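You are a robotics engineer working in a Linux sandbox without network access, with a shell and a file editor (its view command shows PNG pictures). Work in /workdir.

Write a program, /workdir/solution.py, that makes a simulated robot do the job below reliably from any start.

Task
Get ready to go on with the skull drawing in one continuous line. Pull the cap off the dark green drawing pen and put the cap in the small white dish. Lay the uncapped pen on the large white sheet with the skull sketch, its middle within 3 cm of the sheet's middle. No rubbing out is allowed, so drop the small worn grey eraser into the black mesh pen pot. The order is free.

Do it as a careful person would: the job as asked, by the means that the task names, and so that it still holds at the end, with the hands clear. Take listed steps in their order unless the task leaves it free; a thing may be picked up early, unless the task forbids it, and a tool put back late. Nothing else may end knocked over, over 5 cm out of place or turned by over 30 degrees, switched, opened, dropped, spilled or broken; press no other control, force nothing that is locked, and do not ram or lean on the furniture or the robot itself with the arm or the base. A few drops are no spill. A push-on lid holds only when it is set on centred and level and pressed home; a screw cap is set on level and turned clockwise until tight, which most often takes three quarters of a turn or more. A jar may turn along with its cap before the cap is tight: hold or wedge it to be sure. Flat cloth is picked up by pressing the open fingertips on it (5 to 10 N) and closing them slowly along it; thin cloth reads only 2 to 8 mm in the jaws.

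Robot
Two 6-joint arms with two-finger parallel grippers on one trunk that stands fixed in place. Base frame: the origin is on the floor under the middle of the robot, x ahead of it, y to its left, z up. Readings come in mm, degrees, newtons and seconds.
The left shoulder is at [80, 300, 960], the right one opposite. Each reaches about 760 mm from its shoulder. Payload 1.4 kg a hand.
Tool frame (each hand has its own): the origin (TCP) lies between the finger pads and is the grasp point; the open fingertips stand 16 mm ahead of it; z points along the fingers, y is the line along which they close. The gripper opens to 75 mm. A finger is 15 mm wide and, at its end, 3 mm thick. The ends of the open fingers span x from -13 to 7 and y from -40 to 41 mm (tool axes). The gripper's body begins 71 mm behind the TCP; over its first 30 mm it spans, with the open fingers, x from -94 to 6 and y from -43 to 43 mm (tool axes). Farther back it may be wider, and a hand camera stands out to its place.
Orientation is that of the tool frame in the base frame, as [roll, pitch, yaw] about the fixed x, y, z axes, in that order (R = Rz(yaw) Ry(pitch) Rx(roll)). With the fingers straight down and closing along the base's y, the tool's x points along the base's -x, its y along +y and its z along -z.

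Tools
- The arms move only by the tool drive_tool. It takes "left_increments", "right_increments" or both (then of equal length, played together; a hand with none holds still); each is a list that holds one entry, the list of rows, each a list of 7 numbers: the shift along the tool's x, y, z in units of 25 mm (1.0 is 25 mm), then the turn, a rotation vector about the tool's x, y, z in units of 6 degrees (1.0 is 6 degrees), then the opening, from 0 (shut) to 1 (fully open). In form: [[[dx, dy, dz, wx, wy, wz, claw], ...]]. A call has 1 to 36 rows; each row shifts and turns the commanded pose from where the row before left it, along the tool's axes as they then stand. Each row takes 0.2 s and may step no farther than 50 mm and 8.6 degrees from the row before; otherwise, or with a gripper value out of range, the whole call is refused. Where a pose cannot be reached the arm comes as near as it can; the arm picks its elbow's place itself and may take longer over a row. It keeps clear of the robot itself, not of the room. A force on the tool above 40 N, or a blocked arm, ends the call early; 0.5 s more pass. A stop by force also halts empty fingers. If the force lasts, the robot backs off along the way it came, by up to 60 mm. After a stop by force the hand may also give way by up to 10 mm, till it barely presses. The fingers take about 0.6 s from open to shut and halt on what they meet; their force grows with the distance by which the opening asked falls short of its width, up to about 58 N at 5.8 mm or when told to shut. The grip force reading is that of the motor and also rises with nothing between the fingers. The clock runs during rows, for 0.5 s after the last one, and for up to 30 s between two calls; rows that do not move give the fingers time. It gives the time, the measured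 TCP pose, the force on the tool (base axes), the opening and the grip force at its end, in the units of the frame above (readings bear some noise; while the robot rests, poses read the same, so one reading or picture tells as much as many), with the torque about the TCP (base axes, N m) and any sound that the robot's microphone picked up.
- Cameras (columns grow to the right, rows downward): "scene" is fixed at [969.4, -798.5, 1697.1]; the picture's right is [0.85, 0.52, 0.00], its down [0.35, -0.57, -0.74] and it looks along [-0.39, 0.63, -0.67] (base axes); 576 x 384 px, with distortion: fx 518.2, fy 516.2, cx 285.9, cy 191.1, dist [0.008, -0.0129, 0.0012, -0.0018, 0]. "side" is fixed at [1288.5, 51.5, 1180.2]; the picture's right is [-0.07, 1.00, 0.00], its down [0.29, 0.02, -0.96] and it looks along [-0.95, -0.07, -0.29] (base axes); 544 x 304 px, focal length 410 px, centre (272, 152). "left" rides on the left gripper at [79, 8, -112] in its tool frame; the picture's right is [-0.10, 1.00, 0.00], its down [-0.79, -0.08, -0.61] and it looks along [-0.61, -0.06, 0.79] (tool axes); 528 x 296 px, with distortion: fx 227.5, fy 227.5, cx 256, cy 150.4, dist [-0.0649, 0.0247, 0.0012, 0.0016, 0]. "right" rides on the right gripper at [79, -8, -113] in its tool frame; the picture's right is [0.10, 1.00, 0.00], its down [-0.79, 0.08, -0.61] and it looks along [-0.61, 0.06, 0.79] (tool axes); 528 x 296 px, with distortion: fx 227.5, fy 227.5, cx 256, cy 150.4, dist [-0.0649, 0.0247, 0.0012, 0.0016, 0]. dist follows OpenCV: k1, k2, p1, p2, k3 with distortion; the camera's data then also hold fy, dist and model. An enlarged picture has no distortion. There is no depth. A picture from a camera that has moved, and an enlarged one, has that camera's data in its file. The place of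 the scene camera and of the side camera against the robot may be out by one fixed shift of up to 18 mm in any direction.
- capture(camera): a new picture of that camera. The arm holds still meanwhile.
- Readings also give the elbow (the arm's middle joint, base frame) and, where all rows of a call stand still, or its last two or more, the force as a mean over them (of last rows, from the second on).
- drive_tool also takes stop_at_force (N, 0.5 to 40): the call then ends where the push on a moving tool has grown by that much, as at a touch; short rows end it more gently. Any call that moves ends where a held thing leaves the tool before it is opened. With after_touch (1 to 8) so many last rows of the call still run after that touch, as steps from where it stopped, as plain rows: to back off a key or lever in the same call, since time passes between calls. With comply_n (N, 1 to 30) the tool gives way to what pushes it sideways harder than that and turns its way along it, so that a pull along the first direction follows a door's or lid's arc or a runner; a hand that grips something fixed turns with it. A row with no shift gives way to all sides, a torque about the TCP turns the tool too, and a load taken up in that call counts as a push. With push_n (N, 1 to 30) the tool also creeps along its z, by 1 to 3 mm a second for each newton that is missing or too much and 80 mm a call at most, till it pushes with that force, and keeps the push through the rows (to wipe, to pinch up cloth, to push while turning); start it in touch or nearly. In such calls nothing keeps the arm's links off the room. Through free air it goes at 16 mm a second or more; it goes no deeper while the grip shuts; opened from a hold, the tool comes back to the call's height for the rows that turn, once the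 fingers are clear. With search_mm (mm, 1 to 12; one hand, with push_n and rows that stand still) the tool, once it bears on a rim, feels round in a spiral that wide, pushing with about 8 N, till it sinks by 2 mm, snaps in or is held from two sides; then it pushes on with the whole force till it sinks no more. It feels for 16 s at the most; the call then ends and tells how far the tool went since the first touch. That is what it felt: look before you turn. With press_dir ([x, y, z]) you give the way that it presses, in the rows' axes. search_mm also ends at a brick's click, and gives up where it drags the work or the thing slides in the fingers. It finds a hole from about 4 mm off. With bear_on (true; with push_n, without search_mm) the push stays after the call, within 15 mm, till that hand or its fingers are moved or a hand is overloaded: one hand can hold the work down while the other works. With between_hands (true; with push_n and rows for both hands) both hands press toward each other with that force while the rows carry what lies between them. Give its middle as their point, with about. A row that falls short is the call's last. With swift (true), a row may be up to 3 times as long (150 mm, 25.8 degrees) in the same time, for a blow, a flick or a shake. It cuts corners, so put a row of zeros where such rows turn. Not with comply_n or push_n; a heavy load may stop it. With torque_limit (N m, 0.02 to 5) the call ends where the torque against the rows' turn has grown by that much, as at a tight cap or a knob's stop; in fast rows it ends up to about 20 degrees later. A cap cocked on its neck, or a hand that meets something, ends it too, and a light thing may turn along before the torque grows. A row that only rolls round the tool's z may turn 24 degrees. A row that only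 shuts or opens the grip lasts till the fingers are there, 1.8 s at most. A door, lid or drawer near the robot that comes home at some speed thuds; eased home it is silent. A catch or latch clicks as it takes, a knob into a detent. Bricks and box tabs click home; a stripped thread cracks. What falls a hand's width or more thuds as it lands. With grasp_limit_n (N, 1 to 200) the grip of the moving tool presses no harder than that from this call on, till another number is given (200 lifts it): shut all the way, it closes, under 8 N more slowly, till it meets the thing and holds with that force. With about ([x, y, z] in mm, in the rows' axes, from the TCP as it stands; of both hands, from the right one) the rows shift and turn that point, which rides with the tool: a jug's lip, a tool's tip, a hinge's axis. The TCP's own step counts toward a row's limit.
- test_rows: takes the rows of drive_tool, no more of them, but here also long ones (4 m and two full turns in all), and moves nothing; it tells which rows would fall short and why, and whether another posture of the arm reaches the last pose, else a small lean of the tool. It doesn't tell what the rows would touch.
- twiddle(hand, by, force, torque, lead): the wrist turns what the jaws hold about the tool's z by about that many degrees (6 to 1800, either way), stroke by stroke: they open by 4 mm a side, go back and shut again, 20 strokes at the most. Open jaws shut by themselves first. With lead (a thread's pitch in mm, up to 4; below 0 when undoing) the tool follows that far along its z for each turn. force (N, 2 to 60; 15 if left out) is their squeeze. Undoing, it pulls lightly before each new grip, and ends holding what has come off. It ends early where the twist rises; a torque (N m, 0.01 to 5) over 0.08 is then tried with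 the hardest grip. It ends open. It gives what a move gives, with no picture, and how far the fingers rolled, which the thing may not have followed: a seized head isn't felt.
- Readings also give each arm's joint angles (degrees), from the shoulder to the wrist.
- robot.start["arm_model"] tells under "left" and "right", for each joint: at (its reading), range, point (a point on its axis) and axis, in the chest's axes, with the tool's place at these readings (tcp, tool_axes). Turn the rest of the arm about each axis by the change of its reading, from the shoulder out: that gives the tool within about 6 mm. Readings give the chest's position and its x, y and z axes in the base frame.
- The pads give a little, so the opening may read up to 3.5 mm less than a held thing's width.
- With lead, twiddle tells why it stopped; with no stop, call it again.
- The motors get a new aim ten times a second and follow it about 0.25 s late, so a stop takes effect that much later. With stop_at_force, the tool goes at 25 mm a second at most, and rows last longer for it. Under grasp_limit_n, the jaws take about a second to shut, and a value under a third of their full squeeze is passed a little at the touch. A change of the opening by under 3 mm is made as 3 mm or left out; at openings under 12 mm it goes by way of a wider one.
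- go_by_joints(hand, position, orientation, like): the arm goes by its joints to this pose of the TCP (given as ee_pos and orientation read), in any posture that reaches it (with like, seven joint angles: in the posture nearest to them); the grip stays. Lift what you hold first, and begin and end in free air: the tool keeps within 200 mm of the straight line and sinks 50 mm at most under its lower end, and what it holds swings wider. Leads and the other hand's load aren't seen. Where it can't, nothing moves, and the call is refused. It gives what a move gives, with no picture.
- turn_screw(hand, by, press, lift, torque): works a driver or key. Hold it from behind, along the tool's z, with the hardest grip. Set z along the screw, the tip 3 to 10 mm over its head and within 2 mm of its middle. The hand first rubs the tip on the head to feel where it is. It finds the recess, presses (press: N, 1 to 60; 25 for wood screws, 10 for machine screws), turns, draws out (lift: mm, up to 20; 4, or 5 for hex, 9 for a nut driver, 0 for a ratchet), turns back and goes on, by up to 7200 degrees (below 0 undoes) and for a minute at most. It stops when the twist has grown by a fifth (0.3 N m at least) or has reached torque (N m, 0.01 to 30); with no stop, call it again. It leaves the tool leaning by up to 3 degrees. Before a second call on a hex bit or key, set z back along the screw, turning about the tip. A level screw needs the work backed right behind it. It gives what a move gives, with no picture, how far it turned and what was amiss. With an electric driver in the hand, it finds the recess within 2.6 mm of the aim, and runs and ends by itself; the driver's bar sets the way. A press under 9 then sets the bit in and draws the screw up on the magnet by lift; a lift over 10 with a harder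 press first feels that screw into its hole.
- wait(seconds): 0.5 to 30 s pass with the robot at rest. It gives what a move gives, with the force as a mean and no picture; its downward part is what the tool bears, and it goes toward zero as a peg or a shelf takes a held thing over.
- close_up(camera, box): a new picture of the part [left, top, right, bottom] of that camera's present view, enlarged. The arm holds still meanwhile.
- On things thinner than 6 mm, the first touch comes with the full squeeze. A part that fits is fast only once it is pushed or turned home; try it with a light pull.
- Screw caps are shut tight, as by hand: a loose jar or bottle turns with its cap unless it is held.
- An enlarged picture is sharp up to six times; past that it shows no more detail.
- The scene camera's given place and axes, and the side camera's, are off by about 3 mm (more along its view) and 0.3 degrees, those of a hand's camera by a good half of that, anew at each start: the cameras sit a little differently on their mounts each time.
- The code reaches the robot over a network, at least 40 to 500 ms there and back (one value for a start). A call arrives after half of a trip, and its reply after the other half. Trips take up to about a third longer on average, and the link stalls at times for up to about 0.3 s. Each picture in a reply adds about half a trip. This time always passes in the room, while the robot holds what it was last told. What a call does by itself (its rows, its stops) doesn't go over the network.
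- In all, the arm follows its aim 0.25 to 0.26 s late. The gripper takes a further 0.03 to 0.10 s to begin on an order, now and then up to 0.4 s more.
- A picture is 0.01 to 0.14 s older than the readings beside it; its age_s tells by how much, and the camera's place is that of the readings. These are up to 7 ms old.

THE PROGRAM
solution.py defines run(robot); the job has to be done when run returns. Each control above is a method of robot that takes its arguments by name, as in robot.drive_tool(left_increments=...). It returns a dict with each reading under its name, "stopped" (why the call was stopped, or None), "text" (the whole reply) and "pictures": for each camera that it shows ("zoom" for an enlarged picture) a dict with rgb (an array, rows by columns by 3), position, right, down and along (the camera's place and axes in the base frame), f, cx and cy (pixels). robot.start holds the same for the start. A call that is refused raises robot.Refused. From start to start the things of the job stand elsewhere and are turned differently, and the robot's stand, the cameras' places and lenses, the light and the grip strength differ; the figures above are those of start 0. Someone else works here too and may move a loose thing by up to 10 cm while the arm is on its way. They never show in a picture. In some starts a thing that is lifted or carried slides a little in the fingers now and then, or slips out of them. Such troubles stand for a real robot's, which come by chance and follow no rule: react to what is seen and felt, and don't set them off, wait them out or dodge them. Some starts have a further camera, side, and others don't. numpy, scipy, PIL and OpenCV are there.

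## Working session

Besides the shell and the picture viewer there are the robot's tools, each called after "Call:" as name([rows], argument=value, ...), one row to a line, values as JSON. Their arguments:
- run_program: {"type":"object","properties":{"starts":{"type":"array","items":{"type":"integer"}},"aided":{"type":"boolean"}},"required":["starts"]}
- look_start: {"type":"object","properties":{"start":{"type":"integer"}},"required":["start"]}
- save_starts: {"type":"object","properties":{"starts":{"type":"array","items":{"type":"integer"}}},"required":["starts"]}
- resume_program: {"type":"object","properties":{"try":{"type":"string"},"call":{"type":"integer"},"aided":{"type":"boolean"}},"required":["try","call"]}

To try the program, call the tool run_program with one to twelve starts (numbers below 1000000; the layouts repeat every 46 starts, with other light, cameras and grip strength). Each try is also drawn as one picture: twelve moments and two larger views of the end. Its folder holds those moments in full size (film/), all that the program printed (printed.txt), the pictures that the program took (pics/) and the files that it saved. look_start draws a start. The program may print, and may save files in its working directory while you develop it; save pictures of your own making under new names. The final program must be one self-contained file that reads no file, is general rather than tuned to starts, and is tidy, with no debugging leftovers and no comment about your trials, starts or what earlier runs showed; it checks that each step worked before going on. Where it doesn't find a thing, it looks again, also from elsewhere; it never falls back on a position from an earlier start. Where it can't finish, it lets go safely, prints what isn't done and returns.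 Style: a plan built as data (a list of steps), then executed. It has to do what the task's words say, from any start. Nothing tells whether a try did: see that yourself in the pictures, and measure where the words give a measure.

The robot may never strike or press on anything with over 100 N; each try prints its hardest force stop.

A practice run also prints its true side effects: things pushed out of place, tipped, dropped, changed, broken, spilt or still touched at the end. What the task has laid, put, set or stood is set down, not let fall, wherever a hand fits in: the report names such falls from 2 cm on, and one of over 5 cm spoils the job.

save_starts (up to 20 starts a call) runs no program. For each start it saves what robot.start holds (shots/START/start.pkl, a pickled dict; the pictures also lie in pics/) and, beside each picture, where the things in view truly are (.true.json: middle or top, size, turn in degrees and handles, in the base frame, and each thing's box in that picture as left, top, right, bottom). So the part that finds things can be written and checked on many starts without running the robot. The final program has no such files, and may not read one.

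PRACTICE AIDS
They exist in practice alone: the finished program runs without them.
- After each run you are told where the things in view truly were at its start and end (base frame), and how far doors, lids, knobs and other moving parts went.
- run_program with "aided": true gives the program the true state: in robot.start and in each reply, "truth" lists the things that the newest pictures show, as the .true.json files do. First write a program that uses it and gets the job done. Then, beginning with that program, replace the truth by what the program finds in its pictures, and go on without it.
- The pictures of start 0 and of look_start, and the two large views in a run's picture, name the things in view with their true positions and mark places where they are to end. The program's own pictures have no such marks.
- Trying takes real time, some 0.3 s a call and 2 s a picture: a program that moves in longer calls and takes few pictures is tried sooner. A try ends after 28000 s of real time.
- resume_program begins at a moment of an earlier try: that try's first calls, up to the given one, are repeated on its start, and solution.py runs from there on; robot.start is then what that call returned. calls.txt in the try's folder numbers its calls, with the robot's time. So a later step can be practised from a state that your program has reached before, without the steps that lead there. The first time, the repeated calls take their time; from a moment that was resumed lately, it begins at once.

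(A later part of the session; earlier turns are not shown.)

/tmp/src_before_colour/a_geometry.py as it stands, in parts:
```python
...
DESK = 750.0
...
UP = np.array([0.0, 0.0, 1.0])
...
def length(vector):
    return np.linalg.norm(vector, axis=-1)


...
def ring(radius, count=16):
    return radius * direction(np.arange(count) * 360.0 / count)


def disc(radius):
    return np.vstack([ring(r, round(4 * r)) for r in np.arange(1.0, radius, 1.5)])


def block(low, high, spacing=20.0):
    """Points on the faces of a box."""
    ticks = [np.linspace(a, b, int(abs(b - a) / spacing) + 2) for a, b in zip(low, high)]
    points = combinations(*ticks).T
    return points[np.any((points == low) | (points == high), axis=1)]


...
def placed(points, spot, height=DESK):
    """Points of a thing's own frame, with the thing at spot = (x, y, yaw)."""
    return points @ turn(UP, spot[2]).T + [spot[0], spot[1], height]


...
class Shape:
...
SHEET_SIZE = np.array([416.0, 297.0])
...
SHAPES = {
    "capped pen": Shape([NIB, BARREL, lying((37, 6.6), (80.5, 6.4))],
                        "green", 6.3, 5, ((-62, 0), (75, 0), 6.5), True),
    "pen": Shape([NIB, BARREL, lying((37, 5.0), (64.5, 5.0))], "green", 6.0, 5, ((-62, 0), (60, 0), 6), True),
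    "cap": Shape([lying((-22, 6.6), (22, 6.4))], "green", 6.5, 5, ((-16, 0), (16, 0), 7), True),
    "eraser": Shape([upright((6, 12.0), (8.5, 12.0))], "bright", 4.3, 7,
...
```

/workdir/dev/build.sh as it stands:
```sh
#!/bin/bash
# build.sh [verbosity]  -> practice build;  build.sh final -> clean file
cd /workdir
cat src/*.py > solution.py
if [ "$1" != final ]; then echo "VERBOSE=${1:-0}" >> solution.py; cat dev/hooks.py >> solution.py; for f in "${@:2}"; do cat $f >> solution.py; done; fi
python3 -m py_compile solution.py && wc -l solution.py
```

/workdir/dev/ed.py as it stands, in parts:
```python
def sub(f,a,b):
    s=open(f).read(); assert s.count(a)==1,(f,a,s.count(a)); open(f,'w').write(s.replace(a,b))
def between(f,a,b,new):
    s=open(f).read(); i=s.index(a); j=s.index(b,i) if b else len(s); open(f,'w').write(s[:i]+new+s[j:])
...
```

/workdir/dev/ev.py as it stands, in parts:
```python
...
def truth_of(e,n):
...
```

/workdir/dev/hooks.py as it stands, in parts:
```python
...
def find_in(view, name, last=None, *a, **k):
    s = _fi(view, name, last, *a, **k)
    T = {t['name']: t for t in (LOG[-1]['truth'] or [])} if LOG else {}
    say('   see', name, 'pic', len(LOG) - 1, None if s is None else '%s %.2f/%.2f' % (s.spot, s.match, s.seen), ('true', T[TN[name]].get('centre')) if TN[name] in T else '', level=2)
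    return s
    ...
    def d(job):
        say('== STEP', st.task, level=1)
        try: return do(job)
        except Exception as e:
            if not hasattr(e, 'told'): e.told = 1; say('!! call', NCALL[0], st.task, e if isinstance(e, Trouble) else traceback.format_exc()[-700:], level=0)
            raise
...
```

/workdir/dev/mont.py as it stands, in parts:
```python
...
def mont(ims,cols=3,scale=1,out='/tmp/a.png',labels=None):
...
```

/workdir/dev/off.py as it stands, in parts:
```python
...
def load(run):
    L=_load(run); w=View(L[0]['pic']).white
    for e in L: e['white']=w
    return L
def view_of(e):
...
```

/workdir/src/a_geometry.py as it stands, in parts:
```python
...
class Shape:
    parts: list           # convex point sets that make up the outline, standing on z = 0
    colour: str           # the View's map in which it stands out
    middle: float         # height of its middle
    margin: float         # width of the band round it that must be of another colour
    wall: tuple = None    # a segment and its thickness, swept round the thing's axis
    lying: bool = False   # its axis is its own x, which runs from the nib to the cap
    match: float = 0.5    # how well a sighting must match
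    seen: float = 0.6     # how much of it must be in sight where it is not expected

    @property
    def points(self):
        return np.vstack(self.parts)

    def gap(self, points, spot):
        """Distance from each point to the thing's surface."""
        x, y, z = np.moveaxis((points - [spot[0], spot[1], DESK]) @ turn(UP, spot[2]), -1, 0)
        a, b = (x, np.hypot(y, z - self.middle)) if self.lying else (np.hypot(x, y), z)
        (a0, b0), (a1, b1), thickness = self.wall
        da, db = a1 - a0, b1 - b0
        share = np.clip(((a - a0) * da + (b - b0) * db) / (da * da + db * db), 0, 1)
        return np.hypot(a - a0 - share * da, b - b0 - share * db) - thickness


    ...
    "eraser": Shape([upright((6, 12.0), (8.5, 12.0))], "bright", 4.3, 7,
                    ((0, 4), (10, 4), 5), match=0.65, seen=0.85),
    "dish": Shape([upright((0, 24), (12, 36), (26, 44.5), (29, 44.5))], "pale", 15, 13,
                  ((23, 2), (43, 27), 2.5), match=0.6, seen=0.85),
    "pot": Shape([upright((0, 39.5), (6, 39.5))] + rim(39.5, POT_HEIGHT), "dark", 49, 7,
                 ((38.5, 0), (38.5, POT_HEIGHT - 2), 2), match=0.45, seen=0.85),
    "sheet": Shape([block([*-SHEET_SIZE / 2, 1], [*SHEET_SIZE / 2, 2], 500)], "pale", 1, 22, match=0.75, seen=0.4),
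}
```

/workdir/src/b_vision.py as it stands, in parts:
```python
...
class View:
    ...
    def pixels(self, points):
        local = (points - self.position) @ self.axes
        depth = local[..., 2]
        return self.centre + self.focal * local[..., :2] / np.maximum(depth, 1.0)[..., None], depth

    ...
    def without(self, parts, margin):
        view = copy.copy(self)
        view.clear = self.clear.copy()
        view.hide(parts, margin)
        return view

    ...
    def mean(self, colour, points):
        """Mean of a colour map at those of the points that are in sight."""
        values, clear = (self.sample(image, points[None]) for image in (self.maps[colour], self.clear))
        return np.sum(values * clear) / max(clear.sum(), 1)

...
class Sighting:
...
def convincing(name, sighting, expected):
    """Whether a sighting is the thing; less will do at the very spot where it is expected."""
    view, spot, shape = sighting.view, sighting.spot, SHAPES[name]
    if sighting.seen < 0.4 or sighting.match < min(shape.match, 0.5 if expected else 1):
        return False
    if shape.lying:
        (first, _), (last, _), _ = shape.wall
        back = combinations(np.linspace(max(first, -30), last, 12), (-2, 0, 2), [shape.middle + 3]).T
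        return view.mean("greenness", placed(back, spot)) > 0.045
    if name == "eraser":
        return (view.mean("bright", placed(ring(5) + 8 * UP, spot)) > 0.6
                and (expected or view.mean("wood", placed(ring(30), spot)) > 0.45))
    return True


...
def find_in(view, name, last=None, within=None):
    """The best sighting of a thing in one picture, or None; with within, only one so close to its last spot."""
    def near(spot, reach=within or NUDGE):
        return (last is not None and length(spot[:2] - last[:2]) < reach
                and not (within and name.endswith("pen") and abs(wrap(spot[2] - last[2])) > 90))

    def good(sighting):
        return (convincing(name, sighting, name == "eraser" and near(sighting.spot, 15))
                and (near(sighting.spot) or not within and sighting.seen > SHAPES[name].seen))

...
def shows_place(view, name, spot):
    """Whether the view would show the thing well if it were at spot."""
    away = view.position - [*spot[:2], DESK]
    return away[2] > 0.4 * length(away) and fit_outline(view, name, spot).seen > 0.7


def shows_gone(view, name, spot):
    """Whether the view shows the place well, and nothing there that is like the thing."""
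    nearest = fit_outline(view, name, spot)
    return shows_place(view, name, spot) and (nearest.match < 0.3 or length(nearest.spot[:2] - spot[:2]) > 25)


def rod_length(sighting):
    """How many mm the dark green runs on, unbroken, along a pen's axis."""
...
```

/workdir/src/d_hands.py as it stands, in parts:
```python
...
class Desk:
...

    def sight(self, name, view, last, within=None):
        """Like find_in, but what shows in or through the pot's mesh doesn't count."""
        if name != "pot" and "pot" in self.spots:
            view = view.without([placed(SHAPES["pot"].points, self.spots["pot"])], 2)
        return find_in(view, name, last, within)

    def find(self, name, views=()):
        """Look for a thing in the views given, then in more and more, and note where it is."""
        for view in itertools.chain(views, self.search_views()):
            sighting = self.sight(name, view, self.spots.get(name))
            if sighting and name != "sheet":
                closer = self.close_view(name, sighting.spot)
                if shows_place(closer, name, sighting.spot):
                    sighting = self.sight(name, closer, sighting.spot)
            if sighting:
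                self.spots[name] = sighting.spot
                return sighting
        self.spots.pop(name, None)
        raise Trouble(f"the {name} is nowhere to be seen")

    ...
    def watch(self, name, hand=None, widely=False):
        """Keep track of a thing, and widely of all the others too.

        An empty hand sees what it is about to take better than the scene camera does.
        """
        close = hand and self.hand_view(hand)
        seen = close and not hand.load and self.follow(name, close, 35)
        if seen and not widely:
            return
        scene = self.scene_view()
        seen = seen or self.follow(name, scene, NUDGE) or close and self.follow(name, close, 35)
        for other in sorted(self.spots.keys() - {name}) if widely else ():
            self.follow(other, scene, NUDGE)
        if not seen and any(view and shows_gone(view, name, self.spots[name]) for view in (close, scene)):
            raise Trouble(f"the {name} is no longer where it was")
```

View /tmp/a.png

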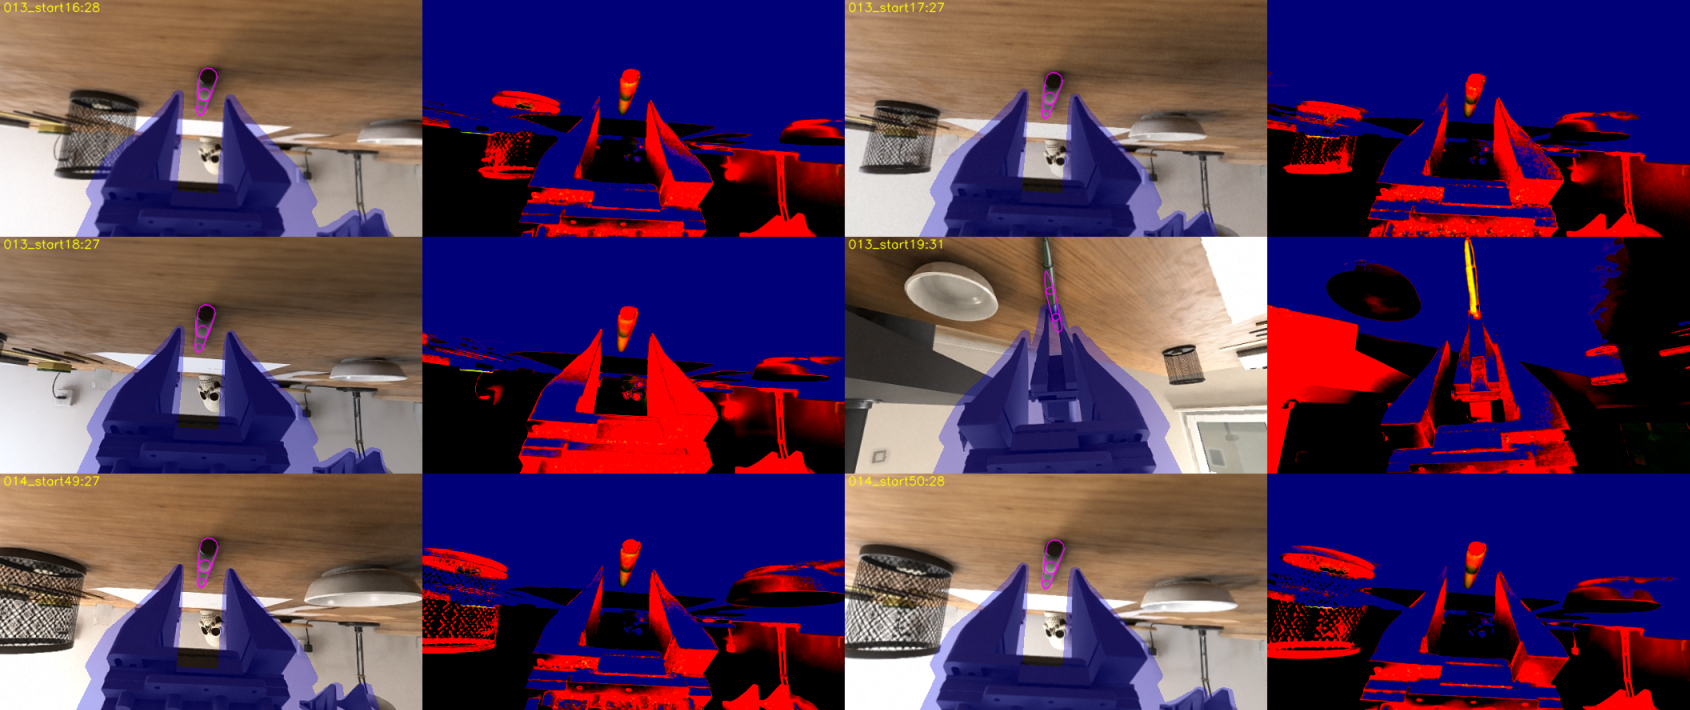

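```bash
cd /workdir && for d in runs/0*; do if [ -f $d/trace.txt ] && grep -q slipped $d/trace.txt; then echo "== $d"; grep -v -E "capture|close_up|^park|^find|see |cal " $d/trace.txt | grep -B3 -E "slipped" | sed -e 's/ \+/ /g; s/\[ /[/g' | cut -c1-190 | head -${N:-24}; fi; done 2>/dev/null | head -150
```

```text
== runs/008_start0
 74 103.9 r n3 [369.5 7.7 828.5] lean 50.3 roll -2.0 F [-1.4, 0.9, -3.0] w 14.9 37.4 
deliver left sheet
 75 107.7 l n14 [581.5 195.7 815.2] lean 37.2 roll 0.1 F [2.4, 0.3, -0.5] w 0.0 44.5 stopped in row 12 (left hand): the held thing left the tool; the commanded pose is now the measured one 
!! call 75 deliver the pen slipped out of the left hand
== runs/010_start1
 59 76.0 r n3 [341.4 23.9 822.9] lean 45.4 roll -1.1 lag [-10.7 -20.9 -8.2] F [3.4, 7.4, -4.8] w 13.8 51.8 
 60 77.5 l n3 [374.3 149.9 809.6] lean 31.7 roll 0.3 lag [-1.4 6.4 -0.6] F [0.4, -0.6, 0.3] w 0.0 39.5 stopped in row 2 (left hand): the held thing left the tool; the commanded pose is now t
 60 77.5 r n3 [327.7 -1.6 810. ] lean 39.6 roll 1.2 lag [-0.3 -6.3 4.5] F [0.8, -0.5, 0.4] w 13.5 52.0 stopped in row 2 (left hand): the held thing left the tool; the commanded pose is now t
!! call 60 pull_apart it slipped out of the fingers
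== runs/011_start1
 58 70.6 r n1 [373.3 -22.5 766. ] lean 42.4 roll 0.1 lag [-0.2 -0.6 -9.3] F [-4.1, -3.5, 8.3] w 37.8 0.0 
 59 71.8 r n1 [375.2 -21.9 766.3] lean 42.9 roll -0.1 lag [-2.1 -1.2 -9.5] F [-3.7, -4.3, 7.0] w 14.1 52.0 {'grasp_limit_n': 50} 
 60 73.5 r n4 [372.9 -22.6 803. ] lean 42.2 roll -0.2 lag [2.4 0.7 5.9] F [-0.2, -0.2, -2.3] w 0.0 39.3 stopped in row 4 (right hand): the held thing left the tool; the commanded pose is now
!! call 60 pull the cap off the pen it slipped out of the fingers
== runs/011_start4
 54 70.5 r n1 [363. -31.3 765.8] lean 42.6 roll 0.0 lag [-1.2 -2.7 -11.4] F [-1.9, -1.5, 9.0] w 38.2 0.1 
 55 71.8 r n1 [367.5 -30. 766. ] lean 43.8 roll 0.0 lag [-5.7 -4.1 -11.5] F [-3.0, -1.9, 7.6] w 14.0 52.9 {'grasp_limit_n': 50} 
 56 73.5 r n4 [365.2 -31.4 802.5] lean 43.0 roll -0.0 lag [2.3 1.5 6.6] F [-1.3, -1.7, -3.3] w 0.0 38.5 stopped in row 4 (right hand): the held thing left the tool; the commanded pose is now
!! call 56 pull the cap off the pen it slipped out of the fingers
== runs/012_start16
 77 83.8 r n4 [372.3 -37.7 802.5] lean 42.7 roll -0.0 lag [3.4 2.4 6.4] F [0.7, 0.2, -3.1] w 14.8 48.4 
set_aside right left
 78 85.8 r n6 [399.5 -8.7 807.8] lean 42.3 roll -0.2 lag [1.7 -1.2 -1.5] F [0.4, 1.2, 0.0] w 0.0 8.4 stopped in row 6 (right hand): the held thing left the tool; the commanded pose is now th
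!! call 78 set_aside it slipped out of the fingers
== runs/015_start58
!! injected drop of eraser at [645.2 -179.7 934.1]
 29 39.0 r n5 [645.4 -179.5 930.6] lean 45.6 roll -1.9 lag [0.8 -0.8 -4.3] F [-4.5, -0.3, -1.2] w 0.0 44.4 
 30 39.8 r n1 [645.7 -178.9 931. ] lean 45.7 roll -1.9 lag [-0.3 -0.7 -0.4] F [0.2, 0.4, -0.2] w 0.0 44.7 
!! call 30 deliver it slipped out of the fingers
--
!! injected drop of pen at [535.1 208.6 818.8]
 80 107.1 l n5 [535.8 207.9 818.8] lean 30.9 roll 0.1 lag [1.3 4.1 -3.2] F [-2.5, 0.1, 0.0] w 0.0 10.4 
 81 108.0 l n1 [535.8 207.9 818.8] lean 30.9 roll 0.1 lag [0. 0. 0.] F [-2.0, 0.3, -0.5] w 0.0 9.4 
!! call 81 deliver it slipped out of the fingers
--
!! injected drop of cap at [419.3 74.3 867.5]
 85 119.8 r n5 [418.8 74.1 867. ] lean 41.3 roll -0.6 lag [-0.1 2.1 -4.4] F [-3.2, -1.9, 0.1] w 0.0 8.5 
 86 120.7 r n1 [419. 73.8 867.5] lean 41.3 roll -0.6 lag [-0.3 0.3 -0.5] F [2.0, 2.6, 0.1] w 0.0 8.5 
!! call 86 deliver it slipped out of the fingers
== runs/015_start59
!! injected drop of pen at [534.3 194.9 804.1]
 265 339.7 l n5 [537.5 195.8 804.4] lean 32.7 roll 1.0 lag [-1.8 1.3 -3.9] F [-1.2, 0.1, 0.7] w 0.0 36.1 
 266 340.5 l n1 [537.4 195.9 804.7] lean 32.7 roll 1.0 lag [0.1 -0.1 -0.3] F [1.4, -0.4, -0.6] w 0.0 35.7 
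!! call 266 deliver it slipped out of the fingers
--
!! injected drop of cap at [322. 23.8 860.7]
 270 350.8 r n5 [322.2 23.8 860.9] lean 42.7 roll -0.3 lag [-4. 2.1 -0.9] F [-0.2, -0.2, -0.5] w 0.0 40.4 
 271 351.6 r n1 [323. 23.8 860.7] lean 42.7 roll -0.3 lag [-0.8 -0. 0.2] F [-2.7, -2.8, 0.6] w 0.0 41.3 
!! call 271 deliver it slipped out of the fingers
== runs/015_start60
!! injected drop of pen at [533.4 235. 809.1]
 278 379.5 l n5 [533.3 235.2 808.8] lean 35.6 roll 0.7 lag [-0. 0.4 -5.4] F [-5.1, -0.8, 0.9] w 0.0 41.7 
 279 380.5 l n1 [533.2 235.2 809.5] lean 35.6 roll 0.6 lag [0.1 0. -0.7] F [-5.9, 0.1, 0.5] w 0.0 42.0 
!! call 279 deliver it slipped out of the fingers
--
!! injected drop of cap at [291.6 181. 829.8]
 283 392.4 r n5 [291.5 181.3 830.1] lean 42.5 roll -0.3 lag [-4.1 0.1 -3.5] F [-2.4, -5.0, -0.3] w 0.0 41.6 
 284 393.4 r n1 [293.5 181. 831.3] lean 42.5 roll -0.3 lag [-2. 0.3 -1.2] F [0.7, 1.5, -1.0] w 0.0 41.3 
!! call 284 deliver it slipped out of the fingers
== runs/015_start61
!! injected drop of eraser at [584.9 -257.7 890.9]
 29 34.9 r n5 [584.9 -257.7 891.3] lean 25.6 roll 0.2 lag [0.3 2.6 6.7] F [3.3, 0.5, -0.2] w 0.0 41.7 
 30 35.8 r n1 [584.5 -258.8 890.6] lean 25.4 roll 0.3 lag [0.4 1.1 0.7] F [0.0, 0.3, -0.3] w 0.0 41.9 
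!! call 30 deliver it slipped out of the fingers
--
 199 257.0 r n4 [389.6 -73.8 801.1] lean 42.0 roll 0.1 lag [2.4 2.4 7.8] F [0.8, -0.1, -0.1] w 13.6 54.8 
set_aside right left
 200 258.6 r n6 [400.2 -35.8 807.4] lean 41.6 roll -0.6 lag [1. 25.4 -1.4] F [-1.1, -1.4, -0.6] w 0.0 41.9 stopped in row 4 (right hand): the held thing left the tool; the commanded pose is 
!! call 200 set_aside it slipped out of the fingers
--
set_aside right left
 218 284.0 r n4 [402.1 -11.8 808. ] lean 42.0 roll -0.1 lag [-0.9 1.9 -1.8] F [-5.0, -2.7, 2.2] w 16.0 0.1 
 220 285.9 r n3 [401.7 -12.8 804.9] lean 41.7 roll -0.1 lag [-1.4 4.7 -26.1] F [-0.3, 0.7, 0.2] w 0.0 42.5 stopped in row 1 (right hand): the held thing left the tool; the commanded pose is 
!! call 220 set_aside it slipped out of the fingers
--
!! injected drop of pen at [586.4 175.4 820.3]
 266 350.5 l n5 [588.3 176.4 821.5] lean 27.7 roll 3.9 lag [1. 1.1 -6.2] F [-1.1, 0.3, 0.9] w 0.0 42.4 
 267 351.4 l n1 [586.2 175.9 817.9] lean 27.5 roll 3.9 lag [2.1 0.5 3.6] F [5.9, -2.0, -0.7] w 0.0 42.1 
!! call 267 deliver it slipped out of the fingers
--
!! injected drop of cap at [345.2 174.4 830.7]
 271 363.4 r n5 [345.1 174.2 830.8] lean 42.4 roll -0.5 lag [-0.9 0.4 -4. ] F [-2.2, -2.9, -0.3] w 0.0 39.9 
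 272 364.3 r n1 [345.9 174.4 831.6] lean 42.6 roll -0.6 lag [-0.8 -0.2 -0.8] F [-0.7, 0.5, 0.1] w 0.0 40.1 
!! call 272 deliver it slipped out of the fingers
== runs/015_start62
!! injected drop of eraser at [547.9 -116.4 886.8]
 29 40.2 r n5 [549.7 -116.1 889.2] lean 39.2 roll 1.4 lag [3. 1.9 7.4] F [4.9, 1.0, 0.1] w 0.0 43.2 
 30 41.1 r n1 [550. -116.9 888.3] lean 39.2 roll 1.3 lag [-0.4 0.8 0.9] F [4.0, 0.5, 0.8] w 0.0 43.8 
!! call 30 deliver it slipped out of the fingers
--
 197 280.3 r n1 [365.7 -36.7 766.5] lean 42.4 roll -0.1 lag [-2.8 -0.6 -12.3] F [-5.8, -4.5, 11.0] w 38.0 0.1 
 198 282.1 r n1 [368.8 -33.8 766.4] lean 43.2 roll -0.0 lag [-5.9 -3.5 -12. ] F [-3.4, -1.9, 5.9] w 14.4 46.7 {'grasp_limit_n': 50} 
 199 284.3 r n4 [366.8 -35.3 805.5] lean 42.3 roll 0.0 lag [2.1 1.5 3.4] F [-0.2, -0.2, 0.2] w 0.0 8.9 stopped in row 4 (right hand): the held thing left the tool; the commanded pose is now 
!! call 199 pull the cap off the pen it slipped out of the fingers
--
!! injected drop of pen at [502.7 194.7 819.8]
 244 351.9 l n5 [505.8 195.2 820.5] lean 31.4 roll 0.5 lag [0.1 2.4 -1.8] F [-4.0, -0.8, 0.6] w 0.0 19.0 
 245 352.9 l n1 [506.1 193.9 820.8] lean 31.3 roll 0.8 lag [-0.3 1.3 -0.2] F [-2.0, 0.7, -0.5] w 0.0 19.1 
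!! call 245 deliver it slipped out of the fingers
--
!! injected drop of cap at [383.2 24.8 829.8]
 249 364.2 r n5 [383. 24.5 829.7] lean 43.8 roll -1.7 lag [-1.9 0.9 -3.4] F [-2.5, -2.9, 1.4] w 0.0 0.6 
 250 365.2 r n1 [383.3 23.7 829.9] lean 43.8 roll -1.6 lag [-0.3 0.8 -0.3] F [-3.5, -3.2, 0.2] w 0.0 0.5 
!! call 250 deliver it slipped out of the fingers
== runs/015_start63
!! injected drop of eraser at [561.4 -111.1 897.2]
 37 42.6 r n5 [561.3 -111.3 897.6] lean 29.9 roll -5.2 lag [3.2 2.2 -2.6] F [-1.4, -0.4, -1.7] w 0.0 43.3 
 38 43.4 r n1 [561.9 -112.8 897.3] lean 29.9 roll -5.2 lag [-0.6 1.5 0.3] F [-2.3, -0.8, -0.4] w 0.0 43.2 
!! call 38 deliver it slipped out of the fingers
--
!! injected drop of pen at [442.4 186. 809.4]
 150 179.1 l n5 [442. 185.2 808.7] lean 36.2 roll -0.1 lag [3.5 0.9 -1.7] F [0.6, -0.3, -0.3] w 0.4 0.0 
 151 179.9 l n1 [441.8 185.1 808.4] lean 36.2 roll -0.1 lag [0.2 0.1 0.3] F [-0.7, -0.2, 0.8] w 0.4 0.3 
!! call 151 deliver it slipped out of the fingers
--
!! injected drop of cap at [355.5 -7.7 815.2]
 155 189.8 r n5 [357. -5.8 818.2] lean 41.8 roll -0.6 lag [3.2 0.7 6.8] F [0.7, -0.4, -2.2] w 0.0 20.2 
 156 190.6 r n1 [356.9 -4.8 818.2] lean 42.0 roll -0.8 lag [0.1 -1. 0. ] F [-0.3, -0.5, 0.3] w 0.0 20.1 
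!! call 156 deliver it slipped out of the fingers
```

```bash
cd /workdir && grep -v -E "capture|close_up|^park|cal " runs/015_start59/trace.txt | sed -n '/injected drop of pen/,$p' | grep -E "see|!!|==|^take|^deliver|^fetch|^set_aside" | sed -e "s/('true', /T/; s/ \+/ /g; s/\[ /[/g" | cut -c1-150 | uniq | head -120
```

```text
!! injected drop of pen at [534.3 194.9 804.1]
!! call 266 deliver it slipped out of the fingers
== check put the cap in the dish False
== STEP put the cap in the dish
deliver right dish
!! injected drop of cap at [322. 23.8 860.7]
!! call 271 deliver it slipped out of the fingers
 see dish pic 144 [280.8 77.5 0. ] 0.85/1.00 T[278.0, 77.0, 765.0])
 see dish pic 145 [281.7 77.5 0. ] 0.96/1.00 T[278.0, 77.0, 765.0])
== check put the cap in the dish False
== STEP put the cap in the dish
fetch cap
 see cap pic 146 [525.3 206. 112.9] 0.66/1.00 
 see cap pic 147 [525. 206.7 113.8] 0.69/1.00 
take left cap
 see cap pic 148 [538.3 181. 110. ] 0.73/1.00 T[372.0, 69.0, 756.0])
 see dish pic 149 [281.9 77.5 0. ] 0.84/1.00 T[278.0, 77.0, 765.0])
 see eraser pic 149 [513.4 -255.4 228. ] 0.75/1.00 T[509.0, -256.0, 754.0])
 see sheet pic 149 [640.6 209.8 135.7] 0.90/0.55 T[639.0, 209.0, 750.0])
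 see cap pic 150 [536.2 187.3 111.9] 0.69/1.00 T[372.0, 69.0, 756.0])
 see dish pic 151 [282.1 77.5 0. ] 0.84/1.00 T[278.0, 77.0, 765.0])
 see eraser pic 151 [513.3 -255.2 228. ] 0.75/1.00 T[509.0, -256.0, 754.0])
 see sheet pic 151 [640.8 209.8 135.7] 0.91/0.56 T[639.0, 209.0, 750.0])
 see cap pic 152 [533.3 195.8 111.9] 0.63/1.00 T[372.0, 69.0, 756.0])
 see cap pic 153 [528.5 209.1 110. ] 0.71/1.00 T[372.0, 69.0, 756.0])
 see cap pic 154 [538.7 181.3 111.9] 0.69/1.00 T[372.0, 69.0, 756.0])
 see dish pic 155 [282.3 77.5 0. ] 0.84/1.00 T[278.0, 77.0, 765.0])
 see eraser pic 155 [513.9 -255.7 231. ] 0.75/1.00 T[509.0, -256.0, 754.0])
 see sheet pic 155 [641.1 209.8 135.4] 0.87/0.54 T[639.0, 209.0, 750.0])
 see cap pic 156 [536.8 186.2 111. ] 0.69/1.00 T[372.0, 69.0, 756.0])
 see dish pic 157 [282.4 77.5 0. ] 0.84/1.00 T[278.0, 77.0, 765.0])
 see eraser pic 157 [514. -255.7 231. ] 0.76/1.00 T[509.0, -256.0, 754.0])
 see sheet pic 157 [641.2 209.9 135.4] 0.91/0.55 T[639.0, 209.0, 750.0])
 see cap pic 158 [529.3 205. 111. ] 0.66/1.00 T[372.0, 69.0, 756.0])
 see cap pic 159 [539. 179.8 111. ] 0.68/1.00 T[372.0, 69.0, 756.0])
 see dish pic 160 [282.4 77.5 0. ] 0.84/1.00 T[278.0, 77.0, 765.0])
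 see eraser pic 160 [514.1 -255.7 231. ] 0.76/1.00 T[509.0, -256.0, 754.0])
 see sheet pic 160 [641.3 209.9 135.4] 0.88/0.54 T[639.0, 209.0, 750.0])
 see cap pic 161 [536.4 186.8 111. ] 0.69/1.00 T[372.0, 69.0, 756.0])
 see dish pic 162 [282.5 77.5 0. ] 0.84/1.00 T[278.0, 77.0, 765.0])
 see eraser pic 162 [514.1 -255.7 228. ] 0.76/1.00 T[509.0, -256.0, 754.0])
 see sheet pic 162 [641.4 209.9 135.4] 0.91/0.55 T[639.0, 209.0, 750.0])
!! call 303 take the cap doesn't stay put
 see dish pic 163 [282.5 77.5 0. ] 0.84/1.00 T[278.0, 77.0, 765.0])
 see dish pic 164 [282.5 77.5 0. ] 0.96/1.00 T[278.0, 77.0, 765.0])
== check put the cap in the dish False
== STEP put the cap in the dish
fetch cap
 see cap pic 165 [533.5 188.9 112. ] 0.63/1.00 
 see cap pic 166 [526.5 206.3 112. ] 0.68/1.00 
take left cap
 see cap pic 167 [533.6 192.7 112. ] 0.67/1.00 T[372.0, 69.0, 756.0])
 see dish pic 168 [282.5 77.5 0. ] 0.84/1.00 T[278.0, 77.0, 765.0])
 see eraser pic 168 [514. -256. 228.] 0.75/1.00 T[509.0, -256.0, 754.0])
 see sheet pic 168 [641.4 209.9 135.4] 0.88/0.53 T[639.0, 209.0, 750.0])
 see cap pic 169 [535.1 189.2 112.9] 0.67/1.00 T[372.0, 69.0, 756.0])
 see dish pic 170 [282.5 77.5 0. ] 0.84/1.00 T[278.0, 77.0, 765.0])
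 see eraser pic 170 [514. -256. 228.] 0.75/1.00 T[509.0, -256.0, 754.0])
 see sheet pic 170 [641.4 209.9 135.4] 0.90/0.55 T[639.0, 209.0, 750.0])
 see cap pic 171 [533.1 194.8 112.9] 0.64/1.00 T[372.0, 69.0, 756.0])
 see cap pic 172 [531.1 201.3 109.2] 0.64/1.00 T[372.0, 69.0, 756.0])
deliver left dish
 see dish pic 174 None T[278.0, 77.0, 765.0])
 see dish pic 174 [283.3 79.7 0. ] 0.95/0.91 T[278.0, 77.0, 765.0])
 see eraser pic 174 [515. -255.5 228. ] 0.73/1.00 T[509.0, -256.0, 754.0])
 see sheet pic 174 [648.3 211.4 135. ] 0.95/1.00 T[645.0, 210.0, 750.0])
 see dish pic 176 None T[278.0, 77.0, 765.0])
 see dish pic 176 [283.4 78.7 0. ] 0.93/0.83 T[278.0, 77.0, 765.0])
 see dish pic 177 None T[278.0, 77.0, 765.0])
 see dish pic 178 [283.4 78.7 0. ] 0.79/1.00 T[278.0, 77.0, 765.0])
 see dish pic 179 [283.4 77.8 0. ] 0.91/1.00 T[278.0, 77.0, 765.0])
== check put the cap in the dish True
== check take the hands clear True
== check find the things on the desk True
== check drop the eraser into the pot False
== check pull the cap off the pen True
 see sheet pic 180 [648.5 211.4 135. ] 0.96/1.00 T[645.0, 210.0, 750.0])
 see pen pic 180 None T[259.0, 55.0, 782.0])
 see pen pic 181 None T[259.0, 55.0, 782.0])
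 see pen pic 182 None T[259.0, 55.0, 782.0])
 see pen pic 186 [266.3 40.4 68.7] 0.60/0.71 T[259.0, 55.0, 782.0])
 see pen pic 187 [265.9 41.4 68.7] 0.79/1.00 T[259.0, 55.0, 782.0])
== check lay the pen on the middle of the sheet False
== STEP lay the pen on the middle of the sheet
fetch pen
 see pen pic 188 None T[259.0, 55.0, 782.0])
 see pen pic 189 None T[259.0, 55.0, 782.0])
 see pen pic 193 [267.6 44.2 -112. ] 0.59/0.75 T[259.0, 55.0, 782.0])
 see pen pic 194 [267.8 46.6 -111.3] 0.81/1.00 T[259.0, 55.0, 782.0])
take left pen
!! call 358 take the hand can't get there
 see sheet pic 195 [648.5 211.4 135. ] 0.96/1.00 T[645.0, 210.0, 750.0])
 see pen pic 195 None T[259.0, 55.0, 782.0])
 see pen pic 196 None T[259.0, 55.0, 782.0])
 see pen pic 197 None T[259.0, 55.0, 782.0])
 see pen pic 201 [267.6 44.2 -112. ] 0.58/0.75 T[259.0, 55.0, 782.0])
 see pen pic 202 [268. 47.3 -111. ] 0.81/1.00 T[259.0, 55.0, 782.0])
== check lay the pen on the middle of the sheet False
== STEP lay the pen on the middle of the sheet
fetch pen
 see pen pic 203 None T[259.0, 55.0, 782.0])
 see pen pic 204 None T[259.0, 55.0, 782.0])
 see pen pic 208 [266.1 39.7 68.8] 0.59/0.73 T[259.0, 55.0, 782.0])
 see pen pic 209 [266.4 42.8 68.8] 0.79/1.00 T[259.0, 55.0, 782.0])
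take left pen
!! call 374 take the hand can't get there
 see sheet pic 210 [648.5 211.4 135. ] 0.96/1.00 T[645.0, 210.0, 750.0])
 see pen pic 210 None T[259.0, 55.0, 782.0])
 see pen pic 211 None T[259.0, 55.0, 782.0])
 see pen pic 212 None T[259.0, 55.0, 782.0])
 see pen pic 216 [267.9 44.1 -112.6] 0.58/0.77 T[259.0, 55.0, 782.0])
 see pen pic 217 [268. 47.2 -110.9] 0.81/1.00 T[259.0, 55.0, 782.0])
== check lay the pen on the middle of the sheet False
== STEP lay the pen on the middle of the sheet
fetch pen
 see pen pic 218 None T[259.0, 55.0, 782.0])
 see pen pic 219 None T[259.0, 55.0, 782.0])
 see pen pic 223 [266.4 40.4 68.7] 0.59/0.71 T[259.0, 55.0, 782.0])
 see pen pic 224 [265.9 41.4 68.7] 0.79/1.00 T[259.0, 55.0, 782.0])
take left pen
```

```bash
cd /workdir && cat dev/ed.py && cat > /tmp/e1.py <<'EOF'
exec(open('/workdir/dev/ed.py').read())
sub(A,"    match: float = 0.5    # how well a sighting must match\n","    match: tuple = (0.5, 0.5)   # how well a sighting must match: where it is expected, and elsewhere\n")
sub(A,"match=0.65, seen=0.85","match=(0.5, 0.65), seen=0.85")
sub(A,"match=0.6, seen=0.85","match=(0.6, 0.6), seen=0.85")
sub(A,"match=0.45, seen=0.85","match=(0.45, 0.55), seen=0.85")
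sub(A,'''    "sheet": Shape([block([*-SHEET_SIZE / 2, 1], [*SHEET_SIZE / 2, 2], 500)], "pale", 1, 22, match=0.75, seen=0.4),''',
'''    "sheet": Shape([block([*-SHEET_SIZE / 2, 1], [*SHEET_SIZE / 2, 2], 500)], "pale", 1, 22,
                   match=(0.75, 0.75), seen=0.4),''')
sub(B,"sighting.match < min(shape.match, 0.5 if expected else 1):","sighting.match < shape.match[0 if expected else 1]:")
sub(B,"    if shape.lying:\n        (first, _)",'    if name == "cap" and rod_length(sighting) > 85:\n        return False\n    if shape.lying:\n        (first, _)')
sub(B,'name == "eraser" and near(sighting.spot, 15))','near(sighting.spot, 15))')
between(D,"    def sight(self","    def find(self",'''    def beside_pot(self, name, view):
        """The view for finding a thing in: what shows in or through the pot's mesh doesn't count."""
        if name == "pot" or "pot" not in self.spots:
            return view
        return view.without([placed(SHAPES["pot"].points, self.spots["pot"])], 2)

    def sight(self, name, view, last, within=None):
        return find_in(self.beside_pot(name, view), name, last, within)

''')
sub(D,"if shows_place(closer, name, sighting.spot):","if shows_place(self.beside_pot(name, closer), name, sighting.spot):")
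sub(D,'''        if not seen and any(view and shows_gone(view, name, self.spots[name]) for view in (close, scene)):
''','''        views = [self.beside_pot(name, view) for view in (close, scene) if view]
        if not seen and any(shows_gone(view, name, self.spots[name]) for view in views):
''')
EOF
python3 /tmp/e1.py && ./dev/build.sh && cat > dev/t8.py <<'EOF'
exec(open('/workdir/dev/ev.py').read().split("if __name__")[0])
runs=sorted({d.split('/')[-1] for p in sys.argv[1:] for d in glob.glob('/workdir/runs/'+p+'*')})
for run in runs:
    L=load(run); res=collections.defaultdict(list)
    for i,e in enumerate(L):
        if not e['zoom'] or e['pic']['f']<1100 or not e['truth']: continue
        T={t['name']:t for t in e['truth']}
        for n,m in (('pot','worn eraser'),('dish','pen cap')):
            t=truth_of(e,n)
            if t is None: continue
            v=view_of(e); px=v.pixels(np.r_[t[:2],DESK+SHAPES[n].middle])[0]
            if length(px-np.array(v.size)/2)>90: continue
            inside=m in T and length(np.array(T[m]['centre'][:2])-t[:2])<40
            if len(res[n,inside])>=1: continue
            s=find_in(v,n,t)
            if not s: res[n,inside].append('miss%d'%i); continue
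            if n=='pot': res[n,inside].append('%d:%.3f'%(i,v.mean('bright',placed(disc(35)+8*UP,s.spot))))
            else:
                o=placed(disc(38)+28*UP,s.spot); res[n,inside].append('%d:%.2f/%.3f'%(i,v.mean('green',o),v.mean('greenness',o)))
    print(run,*[(k[0],int(k[1]),*v) for k,v in sorted(res.items())])
EOF
OMP_NUM_THREADS=1 timeout 500 python3 dev/t8.py 013 014 015 012 | tr -d "',"
```

```text
def sub(f,a,b):
    s=open(f).read(); assert s.count(a)==1,(f,a,s.count(a)); open(f,'w').write(s.replace(a,b))
def between(f,a,b,new):
    s=open(f).read(); i=s.index(a); j=s.index(b,i) if b else len(s); open(f,'w').write(s[:i]+new+s[j:])
A,B,C,D,E_=['/workdir/src/'+n for n in ('a_geometry.py','b_vision.py','c_arms.py','d_hands.py','e_job.py')]
H='/workdir/dev/hooks.py'
1533 solution.py
012_start10 (dish 0 5:0.00/0.000) (dish 1 43:0.24/0.024) (pot 0 6:0.001) (pot 1 21:0.112)
012_start11 (dish 0 5:0.00/0.000) (dish 1 54:0.21/0.029) (pot 0 6:0.007) (pot 1 32:0.064)
012_start12 (dish 0 2:0.00/0.000) (dish 1 43:0.19/0.025) (pot 0 6:0.003)
012_start13 (dish 0 5:0.00/0.000) (dish 1 44:0.20/0.025) (pot 0 6:0.006) (pot 1 21:0.096)
012_start14 (dish 0 5:0.00/0.000) (dish 1 78:0.21/0.031) (pot 0 6:0.002)
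012_start15 (dish 0 5:0.00/0.000) (dish 1 43:0.23/0.034) (pot 0 6:0.108) (pot 1 21:0.192)
012_start16 (dish 0 5:0.00/0.000) (dish 1 67:0.21/0.035) (pot 0 6:0.016) (pot 1 32:0.122)
012_start8 (dish 0 5:0.00/0.001) (dish 1 43:0.20/0.024) (pot 0 6:0.007) (pot 1 21:0.111)
013_start0 (dish 0 5:0.00/-0.000) (dish 1 44:0.16/0.021) (pot 0 3:0.002) (pot 1 22:0.116)
013_start11 (dish 0 5:0.00/0.000) (dish 1 49:0.20/0.029) (pot 0 6:0.007) (pot 1 27:0.112)
013_start14 (dish 0 5:0.00/0.000) (dish 1 43:0.20/0.029) (pot 0 6:0.002) (pot 1 21:0.134)
013_start16 (dish 0 5:0.00/0.000) (dish 1 44:0.21/0.033) (pot 0 6:0.016) (pot 1 22:0.117)
013_start17 (dish 0 5:0.00/0.000) (dish 1 44:0.20/0.026) (pot 0 6:0.004) (pot 1 21:0.069)
013_start18 (dish 0 5:0.00/0.000) (dish 1 43:0.20/0.026) (pot 0 6:0.003) (pot 1 21:0.047)
013_start19 (dish 0 5:0.00/0.000) (dish 1 45:0.19/0.024) (pot 0 6:0.007) (pot 1 23:0.116)
013_start2 (dish 0 5:0.00/-0.000) (dish 1 47:0.21/0.026) (pot 0 6:0.001) (pot 1 25:0.043)
014_start46 (dish 0 5:0.00/0.000) (dish 1 44:0.17/0.023) (pot 0 6:0.010) (pot 1 22:0.131)
014_start47 (dish 0 5:0.00/0.001) (dish 1 45:0.21/0.032) (pot 0 6:0.002) (pot 1 22:0.087)
014_start48 (dish 0 5:0.00/0.000) (dish 1 43:0.24/0.032) (pot 0 6:0.001) (pot 1 21:0.103)
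014_start49 (dish 0 5:0.00/-0.000) (dish 1 43:0.19/0.020) (pot 0 6:0.004) (pot 1 21:0.087)
014_start50 (dish 0 5:0.00/0.000) (dish 1 44:0.18/0.027) (pot 0 6:0.000) (pot 1 22:0.118)
014_start51 (dish 0 5:0.00/0.000) (dish 1 44:0.24/0.036) (pot 0 3:0.045) (pot 1 22:0.171)
014_start52 (dish 0 5:0.00/0.000) (dish 1 43:0.21/0.028) (pot 0 6:0.001) (pot 1 21:0.058)
014_start53 (dish 0 2:0.00/0.000) (dish 1 49:0.21/0.031) (pot 0 6:0.000) (pot 1 27:0.105)
014_start54 (dish 0 5:0.00/-0.000) (dish 1 43:0.23/0.026) (pot 0 6:0.055) (pot 1 21:0.158)
014_start55 (dish 0 2:0.00/0.000) (dish 1 43:0.20/0.029) (pot 0 6:0.008) (pot 1 21:0.076)
014_start56 (dish 0 2:0.00/0.000) (dish 1 44:0.17/0.022) (pot 0 6:0.002) (pot 1 22:0.087)
014_start57 (dish 0 5:0.00/0.000) (dish 1 43:0.18/0.023) (pot 0 6:0.003) (pot 1 21:0.101)
015_start58 (dish 0 2:0.00/-0.001) (dish 1 42:0.23/0.024) (pot 0 6:0.000) (pot 1 16:0.080)
015_start59 (dish 0 5:0.04/0.002) (pot 0 3:0.388)
015_start60 (dish 0 5:0.00/0.000) (dish 1 177:0.22/0.031) (pot 0 6:0.004)
015_start61 (dish 0 2:0.00/-0.000) (dish 1 145:0.22/0.030) (pot 0 6:0.000)
015_start62 (dish 0 5:0.00/0.000) (dish 1 138:0.21/0.023) (pot 0 6:0.029)
015_start63 (dish 0 5:0.00/0.000) (dish 1 78:0.18/0.027) (pot 0 6:0.003) (pot 1 52:0.118)
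```

```bash
cd /workdir && cat > dev/t9.py <<'EOF'
exec(open('/workdir/dev/ev.py').read().split("if __name__")[0])
ims=[];lab=[]
for a in sys.argv[1:]:
    r,ii=a.split(':'); L=load(r)
    for i in ii.split(','):
        e=L[int(i)]; v=view_of(e); s=find_in(v,'pot',truth_of(e,'pot'))
        c=v.pixels(np.r_[s.spot[:2],DESK+40])[0]; h=80*v.focal[0]/length(v.position-np.r_[s.spot[:2],DESK])
        im=e['pic']['rgb'].copy()
        cv2.polylines(im,[np.int32(v.pixels(placed(ring(35,32)+8*UP,s.spot))[0])],True,(255,0,255),1)
        ims.append(cv2.resize(cv2.getRectSubPix(im,(int(2*h),int(2*h)),tuple(c)),(220,220))); lab.append(r[-7:]+':'+i)
mont(ims,cols=7,scale=1,labels=lab)
EOF
OMP_NUM_THREADS=1 timeout 300 python3 dev/t9.py 012_start15:6,21 012_start16:6,32 014_start51:3,22 014_start54:6,21 015_start59:3,6 015_start62:6 013_start18:21 013_start2:25 014_start52:21
```

```text
Traceback (most recent call last):
  File "/workdir/dev/t9.py", line 7, in <module>
    c=v.pixels(np.r_[s.spot[:2],DESK+40])[0]; h=80*v.focal[0]/length(v.position-np.r_[s.spot[:2],DESK])
                     ^^^^^^
AttributeError: 'NoneType' object has no attribute 'spot'
```

View /tmp/a.png

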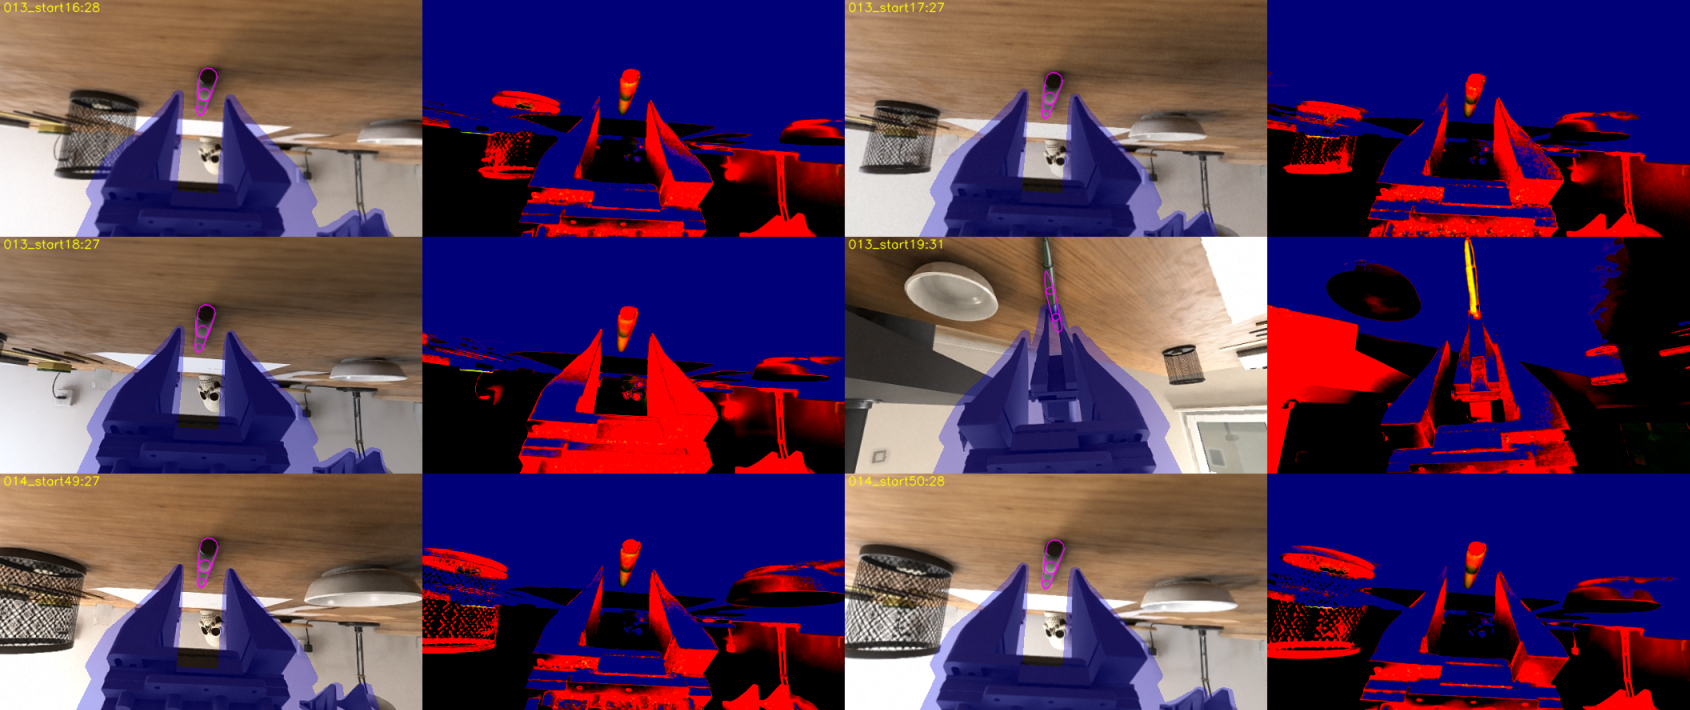

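```bash
cd /workdir && sed -i "s/s=find_in(v,'pot',truth_of(e,'pot'))/s=fit_outline(v,'pot',truth_of(e,'pot')); print(r,i,s.spot,'%.2f %.2f'%(s.match,s.seen),truth_of(e,'pot'))/" dev/t9.py && OMP_NUM_THREADS=1 timeout 300 python3 dev/t9.py 012_start15:6,21 012_start16:6,32 014_start51:3,22 014_start54:6,21 015_start59:3,6 015_start62:6 013_start18:21 013_start2:25 014_start52:21
```

```text
012_start15 6 [ 552.95 -151.64    0.  ] 0.28 1.00 [ 554. -148.    0.]
012_start15 21 [ 547.7 -148.     0. ] 0.69 1.00 [ 554. -148.    0.]
012_start16 6 [530.71 -61.4    0.  ] 0.29 1.00 [527. -53.   0.]
012_start16 32 [541.21 -55.66   0.  ] 0.63 1.00 [527. -53.   0.]
014_start51 3 [ 664.35 -171.05    0.  ] 0.25 1.00 [ 657. -170.    0.]
014_start51 22 [ 664.35 -171.05    0.  ] 0.70 1.00 [ 657. -170.    0.]
014_start54 6 [ 664.5  -229.61    0.  ] 0.72 1.00 [ 675. -228.    0.]
014_start54 21 [ 688.09 -229.61    0.  ] 0.70 1.00 [ 675. -228.    0.]
015_start59 3 [ 653.09 -123.1     0.  ] 0.64 1.00 [ 640. -121.    0.]
015_start59 6 [ 653.16 -123.1     0.  ] 0.41 1.00 [ 640. -121.    0.]
015_start62 6 [532.74 -38.3    0.  ] 0.74 1.00 [527. -53.   0.]
013_start18 21 [ 664.65 -182.75    0.  ] 0.79 1.00 [ 672. -188.    0.]
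013_start2 25 [ 676.52 -129.61    0.  ] 0.80 1.00 [ 688. -128.    0.]
014_start52 21 [ 627.9  -167.34    0.  ] 0.77 1.00 [ 630. -170.    0.]
```

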